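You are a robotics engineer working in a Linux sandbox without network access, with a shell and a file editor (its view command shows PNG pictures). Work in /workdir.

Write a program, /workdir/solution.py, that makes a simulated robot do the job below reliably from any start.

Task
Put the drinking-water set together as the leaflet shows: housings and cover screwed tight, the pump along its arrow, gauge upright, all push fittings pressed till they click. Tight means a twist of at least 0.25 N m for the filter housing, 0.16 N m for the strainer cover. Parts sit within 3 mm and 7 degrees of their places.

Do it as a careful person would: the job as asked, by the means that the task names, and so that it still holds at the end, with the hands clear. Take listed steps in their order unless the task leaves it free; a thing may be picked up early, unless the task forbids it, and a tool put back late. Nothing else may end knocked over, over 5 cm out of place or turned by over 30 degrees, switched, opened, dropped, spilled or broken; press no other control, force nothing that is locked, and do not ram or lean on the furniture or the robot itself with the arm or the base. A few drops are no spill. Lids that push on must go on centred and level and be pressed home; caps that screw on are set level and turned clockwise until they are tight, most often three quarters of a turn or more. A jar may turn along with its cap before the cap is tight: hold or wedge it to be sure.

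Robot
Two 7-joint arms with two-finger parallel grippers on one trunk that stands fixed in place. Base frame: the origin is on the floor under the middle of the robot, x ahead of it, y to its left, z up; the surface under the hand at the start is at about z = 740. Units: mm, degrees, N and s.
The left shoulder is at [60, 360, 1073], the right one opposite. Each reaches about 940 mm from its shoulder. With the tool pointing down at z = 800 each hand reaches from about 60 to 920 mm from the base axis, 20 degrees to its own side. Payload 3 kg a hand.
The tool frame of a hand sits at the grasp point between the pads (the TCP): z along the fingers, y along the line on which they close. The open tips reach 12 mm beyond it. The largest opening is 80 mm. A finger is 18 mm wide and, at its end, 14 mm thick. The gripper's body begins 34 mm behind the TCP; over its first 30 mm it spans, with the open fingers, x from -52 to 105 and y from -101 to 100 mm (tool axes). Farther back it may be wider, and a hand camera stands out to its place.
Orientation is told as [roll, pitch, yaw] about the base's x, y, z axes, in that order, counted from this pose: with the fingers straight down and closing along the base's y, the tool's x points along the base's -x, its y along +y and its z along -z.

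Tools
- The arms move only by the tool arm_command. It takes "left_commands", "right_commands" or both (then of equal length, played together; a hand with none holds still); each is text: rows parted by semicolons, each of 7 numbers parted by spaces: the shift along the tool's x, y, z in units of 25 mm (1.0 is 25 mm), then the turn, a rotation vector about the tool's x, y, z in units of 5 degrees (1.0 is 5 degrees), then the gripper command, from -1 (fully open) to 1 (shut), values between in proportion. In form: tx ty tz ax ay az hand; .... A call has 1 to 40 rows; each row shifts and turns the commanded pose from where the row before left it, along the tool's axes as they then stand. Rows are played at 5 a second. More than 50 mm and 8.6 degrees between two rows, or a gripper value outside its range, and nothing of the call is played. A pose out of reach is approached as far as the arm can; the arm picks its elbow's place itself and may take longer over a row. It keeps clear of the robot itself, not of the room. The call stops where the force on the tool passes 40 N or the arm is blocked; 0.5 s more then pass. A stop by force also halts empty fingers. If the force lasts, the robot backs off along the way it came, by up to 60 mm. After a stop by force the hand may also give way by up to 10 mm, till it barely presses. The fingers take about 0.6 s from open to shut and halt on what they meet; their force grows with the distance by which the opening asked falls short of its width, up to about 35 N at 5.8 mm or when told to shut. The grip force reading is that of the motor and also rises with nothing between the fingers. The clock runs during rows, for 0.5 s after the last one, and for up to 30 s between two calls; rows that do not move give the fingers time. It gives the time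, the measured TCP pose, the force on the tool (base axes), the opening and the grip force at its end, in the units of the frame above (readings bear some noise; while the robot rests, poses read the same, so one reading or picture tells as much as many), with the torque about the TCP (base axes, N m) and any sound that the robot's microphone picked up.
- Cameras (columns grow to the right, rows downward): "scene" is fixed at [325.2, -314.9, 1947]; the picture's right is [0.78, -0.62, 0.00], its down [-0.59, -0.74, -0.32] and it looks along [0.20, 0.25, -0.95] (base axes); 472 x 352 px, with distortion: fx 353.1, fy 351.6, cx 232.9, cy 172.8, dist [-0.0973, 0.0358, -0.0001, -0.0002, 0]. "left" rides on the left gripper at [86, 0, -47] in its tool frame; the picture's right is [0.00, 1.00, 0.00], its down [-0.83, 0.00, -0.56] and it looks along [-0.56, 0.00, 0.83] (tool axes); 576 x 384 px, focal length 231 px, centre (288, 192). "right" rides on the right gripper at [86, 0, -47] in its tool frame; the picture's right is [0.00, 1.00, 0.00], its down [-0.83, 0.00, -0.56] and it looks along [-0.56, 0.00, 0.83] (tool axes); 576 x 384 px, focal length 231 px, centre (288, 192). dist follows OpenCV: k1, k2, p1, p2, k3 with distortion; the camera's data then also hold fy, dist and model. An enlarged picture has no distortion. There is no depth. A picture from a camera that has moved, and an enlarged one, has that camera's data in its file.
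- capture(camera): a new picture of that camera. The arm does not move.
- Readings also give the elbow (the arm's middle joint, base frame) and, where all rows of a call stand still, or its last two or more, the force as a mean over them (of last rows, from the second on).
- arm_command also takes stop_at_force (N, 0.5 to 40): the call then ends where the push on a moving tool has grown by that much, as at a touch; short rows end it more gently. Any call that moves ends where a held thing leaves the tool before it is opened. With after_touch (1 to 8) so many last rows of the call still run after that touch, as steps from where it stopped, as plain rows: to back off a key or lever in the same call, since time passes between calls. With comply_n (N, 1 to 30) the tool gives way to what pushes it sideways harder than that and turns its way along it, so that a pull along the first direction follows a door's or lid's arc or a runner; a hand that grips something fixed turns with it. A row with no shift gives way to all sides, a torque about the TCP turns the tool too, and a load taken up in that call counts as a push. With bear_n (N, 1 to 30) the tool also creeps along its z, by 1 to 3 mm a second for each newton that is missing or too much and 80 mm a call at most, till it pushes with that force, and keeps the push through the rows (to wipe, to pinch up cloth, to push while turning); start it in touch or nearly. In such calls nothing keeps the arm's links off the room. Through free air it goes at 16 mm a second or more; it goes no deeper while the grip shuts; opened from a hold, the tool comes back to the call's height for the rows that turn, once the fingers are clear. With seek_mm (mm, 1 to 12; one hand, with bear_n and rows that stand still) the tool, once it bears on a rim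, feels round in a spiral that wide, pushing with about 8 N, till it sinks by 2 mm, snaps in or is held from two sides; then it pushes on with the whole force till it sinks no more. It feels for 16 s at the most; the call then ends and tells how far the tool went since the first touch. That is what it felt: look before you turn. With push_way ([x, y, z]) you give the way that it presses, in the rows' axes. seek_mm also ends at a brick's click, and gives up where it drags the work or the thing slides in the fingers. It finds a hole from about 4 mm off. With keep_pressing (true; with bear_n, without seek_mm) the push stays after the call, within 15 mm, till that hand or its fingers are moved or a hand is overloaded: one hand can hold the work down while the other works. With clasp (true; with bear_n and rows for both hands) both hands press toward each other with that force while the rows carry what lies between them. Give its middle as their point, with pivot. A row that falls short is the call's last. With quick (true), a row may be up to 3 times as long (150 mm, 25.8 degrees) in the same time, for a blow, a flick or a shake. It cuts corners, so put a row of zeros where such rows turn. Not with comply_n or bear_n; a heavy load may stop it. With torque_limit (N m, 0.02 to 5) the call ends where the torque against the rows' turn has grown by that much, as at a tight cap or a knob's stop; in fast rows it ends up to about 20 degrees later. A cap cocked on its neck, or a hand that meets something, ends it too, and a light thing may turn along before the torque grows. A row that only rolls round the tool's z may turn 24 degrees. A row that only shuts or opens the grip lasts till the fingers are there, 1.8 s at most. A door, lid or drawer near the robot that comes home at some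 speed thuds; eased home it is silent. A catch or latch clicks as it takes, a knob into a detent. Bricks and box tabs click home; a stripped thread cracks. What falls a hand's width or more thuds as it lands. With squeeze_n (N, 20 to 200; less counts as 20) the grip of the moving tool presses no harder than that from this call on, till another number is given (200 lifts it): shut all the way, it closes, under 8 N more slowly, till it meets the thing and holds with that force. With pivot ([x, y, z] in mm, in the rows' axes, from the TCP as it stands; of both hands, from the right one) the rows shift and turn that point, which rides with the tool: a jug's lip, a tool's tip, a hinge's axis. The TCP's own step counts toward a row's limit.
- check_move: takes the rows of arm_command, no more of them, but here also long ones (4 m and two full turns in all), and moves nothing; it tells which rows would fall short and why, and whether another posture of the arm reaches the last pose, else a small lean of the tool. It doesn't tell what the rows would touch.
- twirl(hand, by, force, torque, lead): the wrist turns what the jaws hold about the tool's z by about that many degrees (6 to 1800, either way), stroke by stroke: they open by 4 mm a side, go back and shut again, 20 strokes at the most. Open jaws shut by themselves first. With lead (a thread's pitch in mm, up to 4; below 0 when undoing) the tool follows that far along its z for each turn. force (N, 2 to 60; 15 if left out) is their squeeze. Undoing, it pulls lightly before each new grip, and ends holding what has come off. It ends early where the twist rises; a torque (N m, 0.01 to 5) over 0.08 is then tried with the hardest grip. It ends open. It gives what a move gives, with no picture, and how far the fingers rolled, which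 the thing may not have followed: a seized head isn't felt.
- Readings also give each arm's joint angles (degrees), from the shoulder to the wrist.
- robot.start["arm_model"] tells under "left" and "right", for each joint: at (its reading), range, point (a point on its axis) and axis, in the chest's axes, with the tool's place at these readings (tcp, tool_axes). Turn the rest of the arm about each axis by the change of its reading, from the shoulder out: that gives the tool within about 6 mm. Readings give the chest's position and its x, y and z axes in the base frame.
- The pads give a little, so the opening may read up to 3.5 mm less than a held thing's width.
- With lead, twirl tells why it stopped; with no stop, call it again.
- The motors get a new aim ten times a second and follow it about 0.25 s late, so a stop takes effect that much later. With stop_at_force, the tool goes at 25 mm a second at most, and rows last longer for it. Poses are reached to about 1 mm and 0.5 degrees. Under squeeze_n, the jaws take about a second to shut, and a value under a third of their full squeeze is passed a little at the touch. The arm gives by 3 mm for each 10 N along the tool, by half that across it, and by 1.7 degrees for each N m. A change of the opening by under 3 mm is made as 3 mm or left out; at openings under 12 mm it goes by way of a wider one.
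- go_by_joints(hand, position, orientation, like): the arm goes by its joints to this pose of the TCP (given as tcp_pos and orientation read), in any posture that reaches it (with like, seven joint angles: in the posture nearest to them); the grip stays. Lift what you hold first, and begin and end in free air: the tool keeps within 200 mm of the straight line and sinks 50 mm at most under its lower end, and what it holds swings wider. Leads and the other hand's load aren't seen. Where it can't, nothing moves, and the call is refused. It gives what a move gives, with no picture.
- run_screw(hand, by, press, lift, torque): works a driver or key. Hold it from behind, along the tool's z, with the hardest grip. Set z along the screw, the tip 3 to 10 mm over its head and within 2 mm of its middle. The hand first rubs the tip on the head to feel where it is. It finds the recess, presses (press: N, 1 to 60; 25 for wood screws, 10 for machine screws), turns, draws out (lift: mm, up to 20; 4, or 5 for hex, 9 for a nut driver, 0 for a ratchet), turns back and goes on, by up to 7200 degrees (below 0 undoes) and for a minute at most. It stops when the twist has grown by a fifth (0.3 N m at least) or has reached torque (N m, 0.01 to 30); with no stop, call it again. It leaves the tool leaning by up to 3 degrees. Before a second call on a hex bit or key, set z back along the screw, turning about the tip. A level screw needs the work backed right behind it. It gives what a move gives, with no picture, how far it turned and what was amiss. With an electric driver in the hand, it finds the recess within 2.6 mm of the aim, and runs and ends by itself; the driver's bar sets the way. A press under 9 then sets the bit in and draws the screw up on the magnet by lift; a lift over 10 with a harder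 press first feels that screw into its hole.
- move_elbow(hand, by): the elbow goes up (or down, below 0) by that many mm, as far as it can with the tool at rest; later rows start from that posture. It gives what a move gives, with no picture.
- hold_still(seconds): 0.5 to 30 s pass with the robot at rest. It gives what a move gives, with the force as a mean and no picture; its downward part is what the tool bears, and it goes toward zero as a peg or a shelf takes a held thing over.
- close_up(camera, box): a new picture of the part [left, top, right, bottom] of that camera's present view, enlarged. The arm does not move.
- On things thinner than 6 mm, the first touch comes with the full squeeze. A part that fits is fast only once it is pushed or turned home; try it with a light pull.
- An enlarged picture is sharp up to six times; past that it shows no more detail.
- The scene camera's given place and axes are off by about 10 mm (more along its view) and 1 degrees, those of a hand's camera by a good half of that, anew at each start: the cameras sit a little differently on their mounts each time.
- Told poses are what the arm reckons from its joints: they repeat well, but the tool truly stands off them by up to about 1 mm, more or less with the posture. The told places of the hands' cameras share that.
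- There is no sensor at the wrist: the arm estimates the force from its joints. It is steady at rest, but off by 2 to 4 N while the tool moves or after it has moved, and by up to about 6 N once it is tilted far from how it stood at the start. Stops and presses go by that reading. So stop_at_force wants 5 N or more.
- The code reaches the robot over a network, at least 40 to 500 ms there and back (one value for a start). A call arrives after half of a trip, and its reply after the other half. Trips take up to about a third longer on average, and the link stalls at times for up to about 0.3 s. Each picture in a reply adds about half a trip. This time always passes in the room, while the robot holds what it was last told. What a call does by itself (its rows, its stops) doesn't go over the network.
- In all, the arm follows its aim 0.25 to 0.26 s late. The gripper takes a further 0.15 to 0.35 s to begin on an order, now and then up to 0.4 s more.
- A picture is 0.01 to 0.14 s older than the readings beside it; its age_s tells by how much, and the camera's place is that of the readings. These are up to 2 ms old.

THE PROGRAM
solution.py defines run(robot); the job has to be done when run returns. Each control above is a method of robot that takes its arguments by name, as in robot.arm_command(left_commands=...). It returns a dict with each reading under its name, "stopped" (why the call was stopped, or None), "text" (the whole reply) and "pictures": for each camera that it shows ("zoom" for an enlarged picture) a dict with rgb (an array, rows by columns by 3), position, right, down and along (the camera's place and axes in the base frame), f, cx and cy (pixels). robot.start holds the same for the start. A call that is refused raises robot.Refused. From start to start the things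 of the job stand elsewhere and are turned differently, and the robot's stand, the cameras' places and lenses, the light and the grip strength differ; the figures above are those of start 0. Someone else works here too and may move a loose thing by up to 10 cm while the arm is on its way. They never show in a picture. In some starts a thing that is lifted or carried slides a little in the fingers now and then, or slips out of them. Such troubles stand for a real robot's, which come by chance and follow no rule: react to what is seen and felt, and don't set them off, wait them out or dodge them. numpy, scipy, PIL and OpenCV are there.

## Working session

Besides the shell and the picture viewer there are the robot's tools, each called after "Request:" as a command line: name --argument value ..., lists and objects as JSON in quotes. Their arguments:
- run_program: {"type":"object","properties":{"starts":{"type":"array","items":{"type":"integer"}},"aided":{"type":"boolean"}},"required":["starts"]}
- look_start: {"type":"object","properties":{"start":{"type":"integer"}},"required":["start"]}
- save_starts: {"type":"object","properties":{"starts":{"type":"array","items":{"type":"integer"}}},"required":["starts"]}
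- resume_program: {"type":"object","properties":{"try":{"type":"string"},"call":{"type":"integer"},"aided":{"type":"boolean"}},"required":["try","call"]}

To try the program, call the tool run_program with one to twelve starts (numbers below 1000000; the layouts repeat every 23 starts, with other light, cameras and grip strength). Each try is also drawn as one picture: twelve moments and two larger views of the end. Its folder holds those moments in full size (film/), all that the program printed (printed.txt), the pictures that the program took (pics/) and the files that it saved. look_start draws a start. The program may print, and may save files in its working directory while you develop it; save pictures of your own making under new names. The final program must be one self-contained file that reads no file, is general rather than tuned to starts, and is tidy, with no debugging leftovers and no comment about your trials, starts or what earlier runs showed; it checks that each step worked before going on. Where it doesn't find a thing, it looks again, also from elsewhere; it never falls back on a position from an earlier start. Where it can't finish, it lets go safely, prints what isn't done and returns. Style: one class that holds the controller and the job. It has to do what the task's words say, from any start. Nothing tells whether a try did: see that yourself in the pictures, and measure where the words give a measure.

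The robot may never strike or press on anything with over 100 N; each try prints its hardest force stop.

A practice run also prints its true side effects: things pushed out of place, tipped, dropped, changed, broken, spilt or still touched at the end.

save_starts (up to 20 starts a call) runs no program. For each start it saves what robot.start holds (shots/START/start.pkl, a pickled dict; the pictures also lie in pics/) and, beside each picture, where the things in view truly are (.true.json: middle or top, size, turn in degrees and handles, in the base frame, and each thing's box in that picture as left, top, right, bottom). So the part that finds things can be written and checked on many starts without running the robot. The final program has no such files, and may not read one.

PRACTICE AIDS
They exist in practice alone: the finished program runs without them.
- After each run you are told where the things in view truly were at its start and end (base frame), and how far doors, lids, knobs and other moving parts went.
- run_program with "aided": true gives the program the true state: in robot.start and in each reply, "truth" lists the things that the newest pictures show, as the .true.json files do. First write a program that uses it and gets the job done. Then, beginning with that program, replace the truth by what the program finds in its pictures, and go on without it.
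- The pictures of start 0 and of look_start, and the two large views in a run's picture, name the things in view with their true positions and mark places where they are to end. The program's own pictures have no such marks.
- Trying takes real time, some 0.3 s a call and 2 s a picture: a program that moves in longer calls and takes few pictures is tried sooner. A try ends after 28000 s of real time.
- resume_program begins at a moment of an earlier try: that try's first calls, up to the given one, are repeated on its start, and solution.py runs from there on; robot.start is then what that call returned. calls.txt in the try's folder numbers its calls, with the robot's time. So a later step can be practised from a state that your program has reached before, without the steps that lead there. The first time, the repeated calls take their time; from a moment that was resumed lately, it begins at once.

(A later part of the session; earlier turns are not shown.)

```bash
cd /workdir && cat src/00_head.py src/10_geom.py src/20_models.py
```

```text
"""Puts the drinking-water set together as its leaflet shows.

Parts are found and measured by fitting their shapes to the hand cameras' pictures. A small planner
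picks grasps, and regrasps on the table, that the arms reach without touching anything else.
Units are mm, degrees and N; poses are 4 x 4 matrices in the base frame.
"""
from types import SimpleNamespace as Record

import cv2
import numpy as np
from scipy.spatial.transform import Rotation

# ---------------------------------------------------------------- poses

X, Y, Z = np.eye(3)
DOWN = np.diag([-1.0, 1.0, -1.0])


def turn(vector):
    """Rotation matrix (or matrices) of a rotation vector in degrees."""
    return Rotation.from_rotvec(np.radians(vector)).as_matrix()


def turn_of(matrix):
    return np.degrees(Rotation.from_matrix(matrix).as_rotvec())


def pose(place=(0, 0, 0), axes=np.eye(3)):
    place, axes = np.asarray(place, float), np.asarray(axes, float)
    result = np.zeros(np.broadcast_shapes(place.shape[:-1], axes.shape[:-2]) + (4, 4))
    result[..., :3, :3], result[..., :3, 3], result[..., 3, 3] = axes, place, 1
    return result


def inverse(frame):
    axes = np.swapaxes(frame[..., :3, :3], -1, -2)
    return pose(-(axes @ frame[..., :3, 3:])[..., 0], axes)


def carry(frame, points):
    """Points of a frame (or of each of many frames) in the frame's parent."""
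    points = np.asarray(points, float)
    place = frame[..., :3, 3] if points.ndim == 1 else frame[..., None, :3, 3]
    return points @ np.swapaxes(frame[..., :3, :3], -1, -2) + place


def shifted(frame, by):
    return pose(frame[..., :3, 3] + by, frame[..., :3, :3])


def nudge(step):
    """The small motion [shift, turn]."""
    return pose(step[:3], turn(step[3:6]))


def norm(vectors):
    return np.linalg.norm(vectors, axis=-1)


def unit(vectors):
    return vectors / np.maximum(norm(vectors), 1e-9)[..., None]


def angle_between(a, b):
    return np.degrees(np.arccos(np.clip(np.sum(unit(a) * unit(b), -1), -1, 1)))


def heading(vector):
    return np.degrees(np.arctan2(vector[..., 1], vector[..., 0]))


def wrap(angle):
    return (angle + 180) % 360 - 180


# ---------------------------------------------------------------- shapes

def rod(colour, radius, start, end, at=(0, 0), axis=2, taper=None, rims=(0, 1)):
    """A cylinder along a main axis; with taper, the radius at its end, a cone."""
    radii = radius, radius if taper is None else taper
    centre = np.insert(np.array(at, float), axis, (start + end) / 2)
    half = np.insert(np.full(2, float(max(radii))), axis, (end - start) / 2)
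    return Record(colour=colour, centre=centre, half=half, axis=axis, radii=radii, rims=rims)


def block(colour, xs, ys, zs):
    low, high = np.array([xs, ys, zs], float).T
    return Record(colour=colour, centre=(low + high) / 2, half=(high - low) / 2, axis=None)


def circle(radius, centre, axis=2, count=24):
    angles = np.linspace(0, 2 * np.pi, count, endpoint=False)
    return np.insert(radius * np.c_[np.cos(angles), np.sin(angles)], axis, 0, axis=1) + centre


def spot(colour, radius, centre, facing=1):
    """A round mark or hole on a level face."""
    return Record(colour=colour, corners=circle(radius, centre), facing=facing, round=True)


def patch(colour, corners, height):
    """A flat mark on an upper face."""
    corners = np.array([(x, y, height) for x, y in corners], float)
    return Record(colour=colour, corners=corners, facing=1, round=False)


def along_line(a, b, spacing):
    count = max(2, int(round(norm(b - a) / spacing)))
    return a + (np.arange(count)[:, None] + 0.5) / count * (b - a), np.tile(unit(b - a), (count, 1))


def along_circle(corners, spacing):
    centre = corners.mean(0)
    u, v = corners[0] - centre, corners[len(corners) // 4] - centre
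    angles = np.linspace(0, 2 * np.pi, max(10, int(round(2 * np.pi * norm(u) / spacing))), endpoint=False)[:, None]
    return centre + np.cos(angles) * u + np.sin(angles) * v, unit(np.cos(angles) * v - np.sin(angles) * u)


def rim(solid, end):
    offset = np.eye(3)[solid.axis] * solid.half * (2 * end - 1)
    return circle(solid.radii[end], solid.centre + offset, solid.axis)


def corners_of(solid):
    if solid.axis is None:
        return solid.centre + solid.half * (np.indices((2, 2, 2)).reshape(3, -1).T * 2 - 1)
    return np.vstack([rim(solid, 0), rim(solid, 1)])


def shape(solids, marks=(), spacing=2.0, clear=False):
    """A rigid thing of solids and flat marks, with points and tangents along its fixed edges."""
    edges = []
    for solid in solids:
        if solid.axis is None:
            corners = corners_of(solid)
            edges += [along_line(corners[i], corners[i | bit], spacing)
                      for i in range(8) for bit in (1, 2, 4) if not i & bit]
        else:
            edges += [along_circle(rim(solid, end), spacing) for end in solid.rims]
    for mark in marks:
        if mark.round:
            edges.append(along_circle(mark.corners, spacing))
        else:
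            edges += [along_line(a, b, spacing) for a, b in zip(mark.corners, np.roll(mark.corners, 1, 0))]
    hull = np.vstack([corners_of(solid) for solid in solids])
    low, high = hull.min(0), hull.max(0)
    return Record(solids=solids, marks=marks, spacing=spacing, clear=clear, hull=hull,
                  middle=(low + high) / 2, reach=norm(hull - (low + high) / 2).max(),
                  points=np.vstack([e[0] for e in edges]), tangents=np.vstack([e[1] for e in edges]))


def hidden(solids, points, eye, shrink=0.3):
    """Which points have one of the solids between themselves and the eye."""
    result = np.zeros(len(points), bool)
    ray = eye - points + 1e-7
    for solid in solids:
        start, half = points - solid.centre, np.maximum(solid.half - shrink, 0.05)
        a, b = (-half - start) / ray, (half - start) / ray
        enter, leave = np.minimum(a, b).max(1), np.maximum(a, b).min(1)
        if solid.axis is not None:
            across = [i for i in range(3) if i != solid.axis]
            s, d = start[:, across], ray[:, across]
            square = (d * d).sum(1)
            nearest = -(s * d).sum(1) / square
            room = (min(solid.radii) - shrink) ** 2 - ((s + nearest[:, None] * d) ** 2).sum(1)
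            span = np.sign(room) * np.sqrt(np.abs(room) / square)
            enter, leave = np.maximum(enter, nearest - span), np.minimum(leave, nearest + span)
        result |= np.maximum(enter, 0) < np.minimum(leave, 1)
    return result


def outline(model, eye):
    """Points and tangents of a shape's edges and of its round solids' flanks as seen from the eye."""
    points, tangents = [model.points], [model.tangents]
    for solid in model.solids:
        if solid.axis is None or solid.half[solid.axis] < 0.9:
            continue
        axis = np.eye(3)[solid.axis]
        toward = (eye - solid.centre) * (1 - axis)
        cosine = np.mean(solid.radii) / max(norm(toward), 1e-6)
        if cosine < 0.9:
            for side in (-1, 1):
                out = cosine * unit(toward) + side * np.sqrt(1 - cosine ** 2) * np.cross(axis, unit(toward))
                line = along_line(solid.centre - axis * solid.half + solid.radii[0] * out,
                                  solid.centre + axis * solid.half + solid.radii[1] * out, model.spacing)
                points.append(line[0])
                tangents.append(line[1])
    return np.vstack(points), np.vstack(tangents)


def distance_to(solids, points):
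    """Signed distance of points from the nearest of the solids."""
    result = np.full(points.shape[:-1], np.inf)
    for solid in solids:
        offset = np.abs(points - solid.centre)
        if solid.axis is None:
            excess = offset - solid.half
        else:
            u, v = (i for i in range(3) if i != solid.axis)
            excess = np.stack([np.hypot(offset[..., u], offset[..., v]) - max(solid.radii),
                               offset[..., solid.axis] - solid.half[solid.axis]], -1)
        result = np.minimum(result, norm(np.maximum(excess, 0)) + np.minimum(excess.max(-1), 0))
    return result


# ---------------------------------------------------------------- the set

TABLE = 740.0
PLATE_TOP = TABLE + 22
BACK, FRONT = 42.0, -45.0
HEADS = [(BACK, 88.0), (BACK, 0.0), (BACK, -88.0)]
STRAINER, GAUGE_SOCKET, INLET, OUTLET = (FRONT, 137.0), (FRONT, -140.0), (BACK, 152.0), (BACK, -152.0)
RISERS = [(FRONT, 83.0), (FRONT, -83.0)]


def arrow(x, half, neck, barb, shaft, height):
    """A red arrow that points along -y."""
    side = [(x + barb, -neck), (x + shaft, -neck), (x + shaft, half)]
    return patch("red", [(x, -half)] + side + [(2 * x - u, v) for u, v in side[::-1]], height)


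def plate_shape():
    """The base plate: origin in the middle of its top, x away from the robot."""
    solids = [block("white", (-84.5, 84.5), (-179.3, 179.3), (-22, 0))]
    marks = []
    for at in HEADS:
        solids += [rod("white", 21, 0, 21, at), rod("white", 5, 21, 36, at, rims=()),
                   rod("white", 5, 36, 39, at, taper=3, rims=(1,))]
    solids += [rod("white", 13.9, 0, 12.6, STRAINER), rod("white", 8, 12.6, 24, STRAINER, rims=()),
               rod("white", 8, 24, 27, STRAINER, taper=6.2, rims=(1,))]
    for at, height in ((INLET, 20), (OUTLET, 20), (GAUGE_SOCKET, 20), (RISERS[0], 50), (RISERS[1], 50)):
        solids.append(rod("grey", 8.8, 0, height, at))
        marks.append(spot("black", 4.8, (*at, height)))
    for side in (-1, 1):
        solids += [block("grey", sorted((FRONT + side * 23, FRONT + side * 26)), (-47, 47), (0, 8)),
                   block("grey", (FRONT - 23, FRONT + 23), sorted((side * 44, side * 47)), (0, 8))]
    return shape(solids, marks, 3.0)


def tube_shape(colour, radius, bore, height, side=None, hole="black"):
    solids = [rod(side or colour, radius, 0, height)]
    marks = [spot(colour, radius, (0, 0, height)), spot(colour, radius, (0, 0, 0), -1)] if side else []
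    return shape(solids, marks + [spot(hole, bore, (0, 0, height)), spot(hole, bore, (0, 0, 0), -1)])


def cup_shape(radius, bore, height):
    return shape([rod("clear", radius, 0, height - 2.3), rod("clear", radius, height - 2.3, height, taper=radius - 3.6, rims=(1,)),
                  rod("clear", bore, 0, height - 4.9)], clear=True)


def stem(at=(0, 0)):
    return [rod("white", 3.3, 0, 2.2, at, taper=4.6), rod("white", 4.6, 2.2, 14, at, rims=(1,))]


def pump_shape():
    solids = [block("black", (-22, 22), (-43, 43), (0, 4)), block("black", (-17.5, 17.5), (10, 42), (4, 30)),
              rod("grey", 13, -40, 10, (0, 19.5), axis=1), block("black", (-11, 11), (-40, 40), (29, 36))]
    solids += [rod("grey", 9, 36, 50, (0, y)) for y in (-28, 28)]
    marks = [spot("black", 4.9, (0, y, 50)) for y in (-28, 28)]
    marks += [patch("white", [(-9.3, -17.3), (9.3, -17.3), (9.3, 17.3), (-9.3, 17.3)], 36), arrow(0, 15.4, 1.8, 8.1, 2.5, 36)]
    return shape(solids, marks)


def link_shape():
    solids = [rod("blue", 5, -13.4, 13.4, (0, 30), axis=1, rims=())]
    for side in (-1, 1):
        at = (0, side * 27.5)
        solids += stem(at) + [rod("white", 8, 14, 36.7, at), rod("white", 8, 36.7, 39, at, taper=5.5, rims=(1,)),
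                              rod("white", 7.5, *sorted((side * 13.4, side * 27.5)), (0, 30), axis=1, rims=(int(side < 0),))]
    return shape(solids, spacing=1.5)


def tail_shape(colour):
    barbs = [rod(colour, 5.5, z, z + 5, taper=4.4) for z in (32, 37, 42)]
    return shape(stem() + [rod(colour, 9, 14, 28), rod(colour, 4.4, 28, 32, rims=(0,))] + barbs, spacing=1.0)


def gauge_shape():
    solids = stem() + [rod("grey", 7, 14, 22.5), rod("black", 19, 22.5, 37.5), rod("black", 19, 37.5, 39, taper=17.1, rims=())]
    label = patch("blue", [(-15.2, -4.8), (-10.2, -4.8), (-10.2, 4.8), (-15.2, 4.8)], 39)
    needle = patch("black", [(0.4, 0.4), (-0.4, -0.4), (-11.2, 10.6), (-10.6, 11.2)], 39)
    return shape(solids, [spot("white", 17.1, (0, 0, 39)), spot("black", 2, (0, 0, 39)), label, needle], 1.2)


PLATE = plate_shape()
```

```bash
cd /workdir && cat src/30_fit.py src/50_arm.py dev/lib.py
```

```text
# ---------------------------------------------------------------- fitting shapes to edges

TONES = np.array([[0.30, 0.59, 0.11], [0.9, -0.75, -0.15], [-0.3, -0.6, 0.9]], np.float32)


def make_view(picture, mount):
    """A picture with its camera's pose, corrected by the mount's error."""
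    axes = np.array([picture["right"], picture["down"], picture["along"]]).T
    told = pose(picture["position"], Rotation.from_matrix(axes).as_matrix())
    rgb = np.asarray(picture["rgb"], np.float32)
    return Record(told=told, camera=told @ mount, f=picture["f"], centre=np.array([picture["cx"], picture["cy"]]) - 0.5,
                  rgb=rgb, tones=cv2.GaussianBlur(rgb @ TONES.T, (0, 0), 0.7), blockers=[])


def pixels(view, points, camera=None):
    camera = view.camera if camera is None else camera
    local = (points - camera[:3, 3]) @ camera[:3, :3]
    return view.centre + view.f * local[..., :2] / np.maximum(local[..., 2:], 1)


def on_level(view, spots, height):
    """Where the rays through pixels meet a level."""
    spots = (np.asarray(spots, float) - view.centre) / view.f
    rays = np.concatenate([spots, np.ones_like(spots[..., :1])], -1) @ view.camera[:3, :3].T
    eye = view.camera[:3, 3]
    return eye + rays * (height - eye[2]) / np.minimum(rays[..., 2:], -1e-3)


def in_picture(view, spots, border=3):
    return np.all((spots > border) & (spots < np.array(view.rgb.shape[1::-1]) - 1 - border), -1)


def blocked(view, points):
    """Which points lie behind one of the view's blockers (solids and their pose)."""
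    result = np.zeros(len(points), bool)
    for solids, frame in view.blockers:
        back = inverse(frame)
        result |= hidden(solids, carry(back, points), carry(back, view.camera[:3, 3]))
    return result


def seen_edges(view, model, frame):
    """The visible edge points of a shape at a pose, with their pixels and normals in the picture."""
    eye = carry(inverse(frame), view.camera[:3, 3])
    points, tangents = outline(model, eye)
    spots = pixels(view, carry(frame, points))
    along = pixels(view, carry(frame, points + 0.1 * tangents)) - spots
    scale = view.f / norm(points - eye)
    keep = in_picture(view, spots) & (norm(along) > 0.03 * scale)
    if not model.clear:
        keep[keep] = ~hidden(model.solids, points[keep], eye)
    keep[keep] = ~blocked(view, carry(frame, points[keep]))
    return Record(points=points[keep], spots=spots[keep], normals=unit(along[keep])[:, ::-1] * (1, -1),
                  scale=view.f / norm(model.middle - eye), keep=keep)


def find_steps(view, edges, span, contrast):
    """For each edge point the offsets (mm) and weights of the clearest colour steps along its normal."""
    stride = max(0.5, span * edges.scale / 40)
    offsets = np.arange(-span * edges.scale - 3 * stride - 2, span * edges.scale + 3 * stride + 2, stride)
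    line = edges.spots[:, None] + offsets[:, None] * edges.normals[:, None]
    profile = 0
    for side in (-2, -1, 0, 1, 2):
        grid = (line + side * max(0.7, stride) * edges.normals[:, None, ::-1] * (1, -1)).astype(np.float32)
        profile = profile + cv2.remap(view.tones, grid, None, cv2.INTER_LINEAR, borderMode=cv2.BORDER_REPLICATE) / 5
    gap = max(1, int(round(1 / stride)))
    slope = norm(profile[:, 2 * gap:] - profile[:, :-2 * gap])
    before, here, after = slope[:, :-2], slope[:, 1:-1], slope[:, 2:]
    peaks = np.where((here > before) & (here >= after), here, 0)
    fine = 0.5 * (before - after) / np.minimum(before - 2 * here + after, -1e-6)
    places = (offsets[gap + 1:-gap - 1] + stride * np.clip(fine, -1, 1)) / edges.scale
    best = np.argsort(-peaks, 1)[:, :5]
    strength = np.take_along_axis(peaks, best, 1)
    return np.take_along_axis(places, best, 1), strength ** 2 / (strength ** 2 + contrast ** 2)


def agreement(places, weights, offsets, width):
    return weights * np.exp(-0.5 * ((places - offsets[..., None]) / width) ** 2)


def fit_edges(views, model, arrange, spread, spans=(6, 3, 1.5), contrast=12.0, guesses=300):
    """Finds the parameters at which a shape's edges lie on colour steps in all views.

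    arrange(parameters, view) gives the shape's pose and the camera's; the parameters are expected
    within their spread of zero. Returns them, their uncertainty and the share of edges that agree.
    """
    spread = np.asarray(spread, float)
    values, random = np.zeros(len(spread)), np.random.default_rng(0)
    result = Record(values=values, doubt=np.diag(spread ** 2), score=0.0, count=0)
    for stage, span in enumerate(spans):
        rates, places, weights, floor = [], [], [], []
        for view in views:
            frame, camera = arrange(values, view)
            edges = seen_edges(Record(**{**vars(view), "camera": camera}), model, frame)
            if len(edges.points) < 4:
                continue
            columns = []
            for step in np.diag(spread):
                frame, camera = arrange(values + 1e-3 * step, view)
                moved = pixels(view, carry(frame, edges.points), camera) - edges.spots
                columns.append((moved * edges.normals).sum(1) / edges.scale * 1e3)
            found = find_steps(view, edges, span, contrast)
            rates.append(np.array(columns).T)
            places.append(found[0])
            weights.append(found[1])
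            floor.append(np.full(len(edges.points), 0.5 / edges.scale))
        if not rates:
            return result
        rates, places, weights, floor = (np.concatenate(x) for x in (rates, places, weights, floor))
        so_far, change = values / spread, np.zeros(len(spread))
        if stage == 0 and guesses:
            trials = random.normal(size=(guesses, len(spread))) * random.uniform(0, 1.3, (guesses, 1))
            some = slice(None, None, max(1, len(rates) // 400))
            marks = agreement(places[some], weights[some], trials @ rates[some].T, span / 5).max(2).mean(1)
            change = trials[np.argmax(marks - 0.004 * (trials ** 2).sum(1))]
        for width in np.geomspace(span / 4, span / 8, 8):
            width = np.hypot(width, floor)
            likely = agreement(places, weights, rates @ change, width[:, None])
            share = likely / (likely.sum(1, keepdims=True) + 0.25)
            trust = 0.15 / width ** 2
            matrix = rates.T @ (rates * (trust * share.sum(1))[:, None]) + np.eye(len(spread))
            change = np.linalg.solve(matrix, rates.T @ (trust * (share * places).sum(1)) - so_far)
        values = values + change * spread
        score = agreement(places, weights, rates @ change, np.hypot(0.3, floor)[:, None]).max(1).mean()
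        result = Record(values=values, doubt=np.linalg.inv(matrix) * np.outer(spread, spread), score=score, count=len(rates))
    return result


def fit_pose(views, model, frame, spread, axes=None, pivot=None, **options):
    """Fits a shape's pose near a guess; spread is for shifts and turns along the axes, about the pivot."""
    spread = np.maximum(np.asarray(spread, float), 1e-3)
    about = pose(carry(frame, model.middle) if pivot is None else pivot, np.eye(3) if axes is None else axes)
    local = inverse(about) @ frame
    result = fit_edges(views, model, lambda values, view: (about @ nudge(values) @ local, view.camera), spread, **options)
    result.frame = about @ nudge(result.values) @ local
    return result


# ---------------------------------------------------------------- the arms

SIDES = {"left": -1, "right": 1}
SHOULDERS = {"left": np.array([60.0, 360.0, 1073.0]), "right": np.array([60.0, -360.0, 1073.0])}
UPPER_ARM, FOREARM, CRANK, WRIST_OFFSET, WRIST_BACK = 316.0, 384.0, 82.5, 88.0, 207.0
LAST_JOINT = np.arange(-200.0, 111.0, 6.0)


def posture(hand, tools):
    """The easiest posture for each tool pose: its strain (inf if out of reach), last joint, wrist and elbow."""
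    tools = np.reshape(tools, (-1, 4, 4))
    x, y, z, place = (tools[:, None, :3, i] for i in range(4))
    last = np.radians(SIDES[hand] * LAST_JOINT)[:, None]
    out = np.sin(last) * y - np.cos(last) * x
    wrist = place - WRIST_BACK * z - WRIST_OFFSET * out
    span = norm(wrist - SHOULDERS[hand])
    line = (wrist - SHOULDERS[hand]) / span[..., None]
    upper, lower = np.hypot(UPPER_ARM, CRANK), np.hypot(FOREARM, CRANK)
    at_wrist = np.arccos(np.clip((lower ** 2 + span ** 2 - upper ** 2) / (2 * lower * span), -1, 1))
    lean = at_wrist + np.arctan2(CRANK, FOREARM)
    a, b = (out * line).sum(-1), (z * line).sum(-1)
    ratio = np.cos(lean) / np.hypot(a, b)
    up = unit(Z - line[..., 2:] * line)
    strains, elbows = [], []
    for branch in (-1, 1):
        sixth = np.arctan2(a, b) + branch * np.arccos(np.clip(ratio, -1, 1))
        forearm = np.sin(sixth)[..., None] * out + np.cos(sixth)[..., None] * z
        bulge = unit(np.cos(lean)[..., None] * line - forearm)
        swivel, fifth = angle_between(bulge, up), angle_between(np.cross(bulge, line), np.cross(out, z))
        sixth = wrap(np.degrees(sixth) - 70) + 70
        margins = ((sixth + 29) / 20, (172 - sixth) / 20, (158 - fifth) / 25, (713 - span) / 35, (span - 260) / 60,
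                   (LAST_JOINT + 203) / 25 + 0 * span, (114 - LAST_JOINT) / 25 + 0 * span, (65 - swivel) / 15)
        strain = (swivel / 35) ** 2 + sum(3 * np.maximum(0, 1 - margin) ** 2 for margin in margins)
        strains.append(np.where((np.abs(ratio) <= 1) & (np.min(margins, 0) > 0), strain, np.inf))
        elbows.append(wrist - lower * (np.cos(at_wrist)[..., None] * line - np.sin(at_wrist)[..., None] * bulge))
    strains, elbows = np.concatenate(strains, 1), np.concatenate(elbows, 1)
    rows, best = np.arange(len(tools)), strains.argmin(1)
    column = best % len(LAST_JOINT)
    return Record(strain=strains[rows, best], last=LAST_JOINT[column], wrist=wrist[rows, column], elbow=elbows[rows, best])


def blend(hand, start, end, lasts, shares):
    """Tool poses between two, turning so that the last joint goes from one of its readings to the other."""
    first, second = SIDES[hand] * np.asarray(lasts, float)
    a, b = start[:3, :3] @ turn(-first * Z), end[:3, :3] @ turn(-second * Z)
    shares = np.asarray(shares, float)[:, None]
    axes = a @ turn(shares * turn_of(a.T @ b)) @ turn((first + shares * (second - first)) * Z)
    return pose(start[:3, 3] + shares * (end[:3, 3] - start[:3, 3]), axes)


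def rows_through(poses, grip, stride=45.0, swing=8.0):
    """Command rows that lead straight from each pose to the next."""
    rows = []
    for start, end in zip(poses, poses[1:]):
        shift, twist = end[:3, 3] - start[:3, 3], turn_of(start[:3, :3].T @ end[:3, :3])
        count = int(max(1, np.ceil(norm(shift) / stride), np.ceil(norm(twist) / swing)))
        for i in range(count):
            axes = start[:3, :3] @ turn(twist * i / count)
            rows.append([*(axes.T @ shift / count / 25), *(twist / count / 5), grip])
    return rows


def rows_text(rows):
    return "; ".join(" ".join(f"{value:.4f}" for value in row) for row in rows)


CAMERA_AT, CAMERA_TILT = np.array([86.0, 0.0, -47.0]), 34.2


def looking(point, bearing, slant, distance, above=10.0):
    """The tool pose whose camera sees a point from a bearing and a slant, so many degrees above its middle."""
    axes = turn(bearing * Z) @ turn((CAMERA_TILT - above - slant) * Y) @ DOWN
    eye = np.asarray(point, float) + turn(bearing * Z) @ turn(-slant * Y) @ (distance * Z)
    return pose(eye - axes @ CAMERA_AT, axes)


import glob,json,os,sys,time,pickle
_src=''.join(open(f).read() for f in sorted(glob.glob('/workdir/src/*.py')))
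open('/tmp/_built.py','w').write(_src)
exec(compile(_src,'/tmp/_built.py','exec'))
np.set_printoptions(precision=2,suppress=True,linewidth=200)
def load(f):
    d=json.load(open(f[:-4]+'.json')); d={k:np.array(v) if isinstance(v,list) else v for k,v in d.items()}
    d['rgb']=cv2.imread(f)[:,:,::-1].copy(); return d
def overlay(view,items,scale=1,gain=1.0):
    im=cv2.resize(np.clip(view.rgb[:,:,::-1]*gain,0,255).astype('u1'),None,fx=scale,fy=scale,interpolation=cv2.INTER_CUBIC)
    for m,fr in items:
        e=seen_edges(view,m,fr)
        for s in e.spots: cv2.circle(im,tuple((((s+.5)*scale-.5)*8).round().astype(int).tolist()),6,(0,255,255),-1,cv2.LINE_AA,3)
    return im
def mont(ims,cols,out='/tmp/m.png',scale=1.0):
    ims=[cv2.imread(i) if isinstance(i,str) else i for i in ims]
    h,w=ims[0].shape[:2]
    ims=[cv2.resize(i,(int(w*scale),int(h*scale)),interpolation=cv2.INTER_AREA if scale<1 else cv2.INTER_CUBIC) for i in ims]
    while len(ims)%cols: ims.append(ims[0]*0)
    cv2.imwrite(out,np.vstack([np.hstack(ims[i:i+cols]) for i in range(0,len(ims),cols)]))
def fit_dims(views,build,dims,frame,spread,viewspread=(.5,.5,.5,.1,.1,.1),spans=(4,3,2,1.5,1.2,1),sd=1.5,contrast=12,mountspread=None,fixed=()):
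    """dev: fit dimensions, pose, per-view errors"""
    names=[k for k in dims if k not in fixed]; dims=dict(dims); d0=dict(dims); n=len(names)
    groups={}
    gi=[groups.setdefault(tuple(v.told[:3,3].round(-1)),len(groups)) for v in views]
    G=len(groups); x=np.zeros(n+12+6*G)
    sp=np.r_[[sd]*n,np.maximum(spread,1e-3),mountspread or [1e-3]*6,list(viewspread)*G]
    base=[v.camera.copy() for v in views]
    def cam(x,i): return base[i]@nudge(x[n+6:n+12])@nudge(x[n+12+6*gi[i]:n+18+6*gi[i]])
    def fr(x): return shifted(pose(frame[:3,3],turn(x[n+3:n+6])@frame[:3,:3]),x[n:n+3])
    def mk(x): return build(Record(**{**d0,**{k:d0[k]+x[j] for j,k in enumerate(names)}}))
    for span in spans:
        m=mk(x); ms=[]
        for j in range(n):
            y=x.copy(); y[j]+=1e-4; ms.append(mk(y))
        R=[];Pl=[];W=[];F=[]
        for i,v in enumerate(views):
            v.camera=cam(x,i); f=fr(x); e=seen_edges(v,m,f)
            if len(e.points)<4: continue
            J=np.zeros((len(e.points),len(x))); eye=carry(inverse(f),v.camera[:3,3])
            for j in range(n):
                p=outline(ms[j],eye)[0]
                if len(p)==len(e.keep): J[:,j]=((pixels(v,carry(f,p[e.keep]))-e.spots)*e.normals).sum(1)/e.scale*1e4
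            for j in list(range(n,n+12))+list(range(n+12+6*gi[i],n+18+6*gi[i])):
                y=x.copy(); y[j]+=1e-4
                J[:,j]=((pixels(v,carry(fr(y),e.points),cam(y,i))-e.spots)*e.normals).sum(1)/e.scale*1e4
            a,b=find_steps(v,e,span,contrast); R.append(J*sp);Pl.append(a);W.append(b);F.append(np.full(len(a),.5/e.scale))
        R,Pl,W,F=(np.concatenate(q) for q in (R,Pl,W,F)); ch=np.zeros(len(x))
        for w in np.geomspace(span/3,span/6,8):
            w=np.hypot(w,F); l=agreement(Pl,W,R@ch,w[:,None]); s=l/(l.sum(1,keepdims=True)+.25); t=.3/w**2
            M=R.T@(R*(t*s.sum(1))[:,None])+np.eye(len(x)); ch=np.linalg.solve(M,R.T@(t*(s*Pl).sum(1))-x/sp)
        x=x+ch*sp
    for i,v in enumerate(views): v.camera=cam(x,i)
    sdv=np.sqrt(np.diag(np.linalg.inv(M)))*sp
    print(', '.join('%s=%.2f(%.2f)'%(k,d0[k]+x[j],sdv[j]) for j,k in enumerate(names)))
    print('pose',fr(x)[:3,3],turn_of(fr(x)[:3,:3]),'mount',x[n+6:n+12],'view rms',x[n+12:].reshape(-1,6).std(0),'score',l.max(1).mean())
    return mk(x),fr(x)
```

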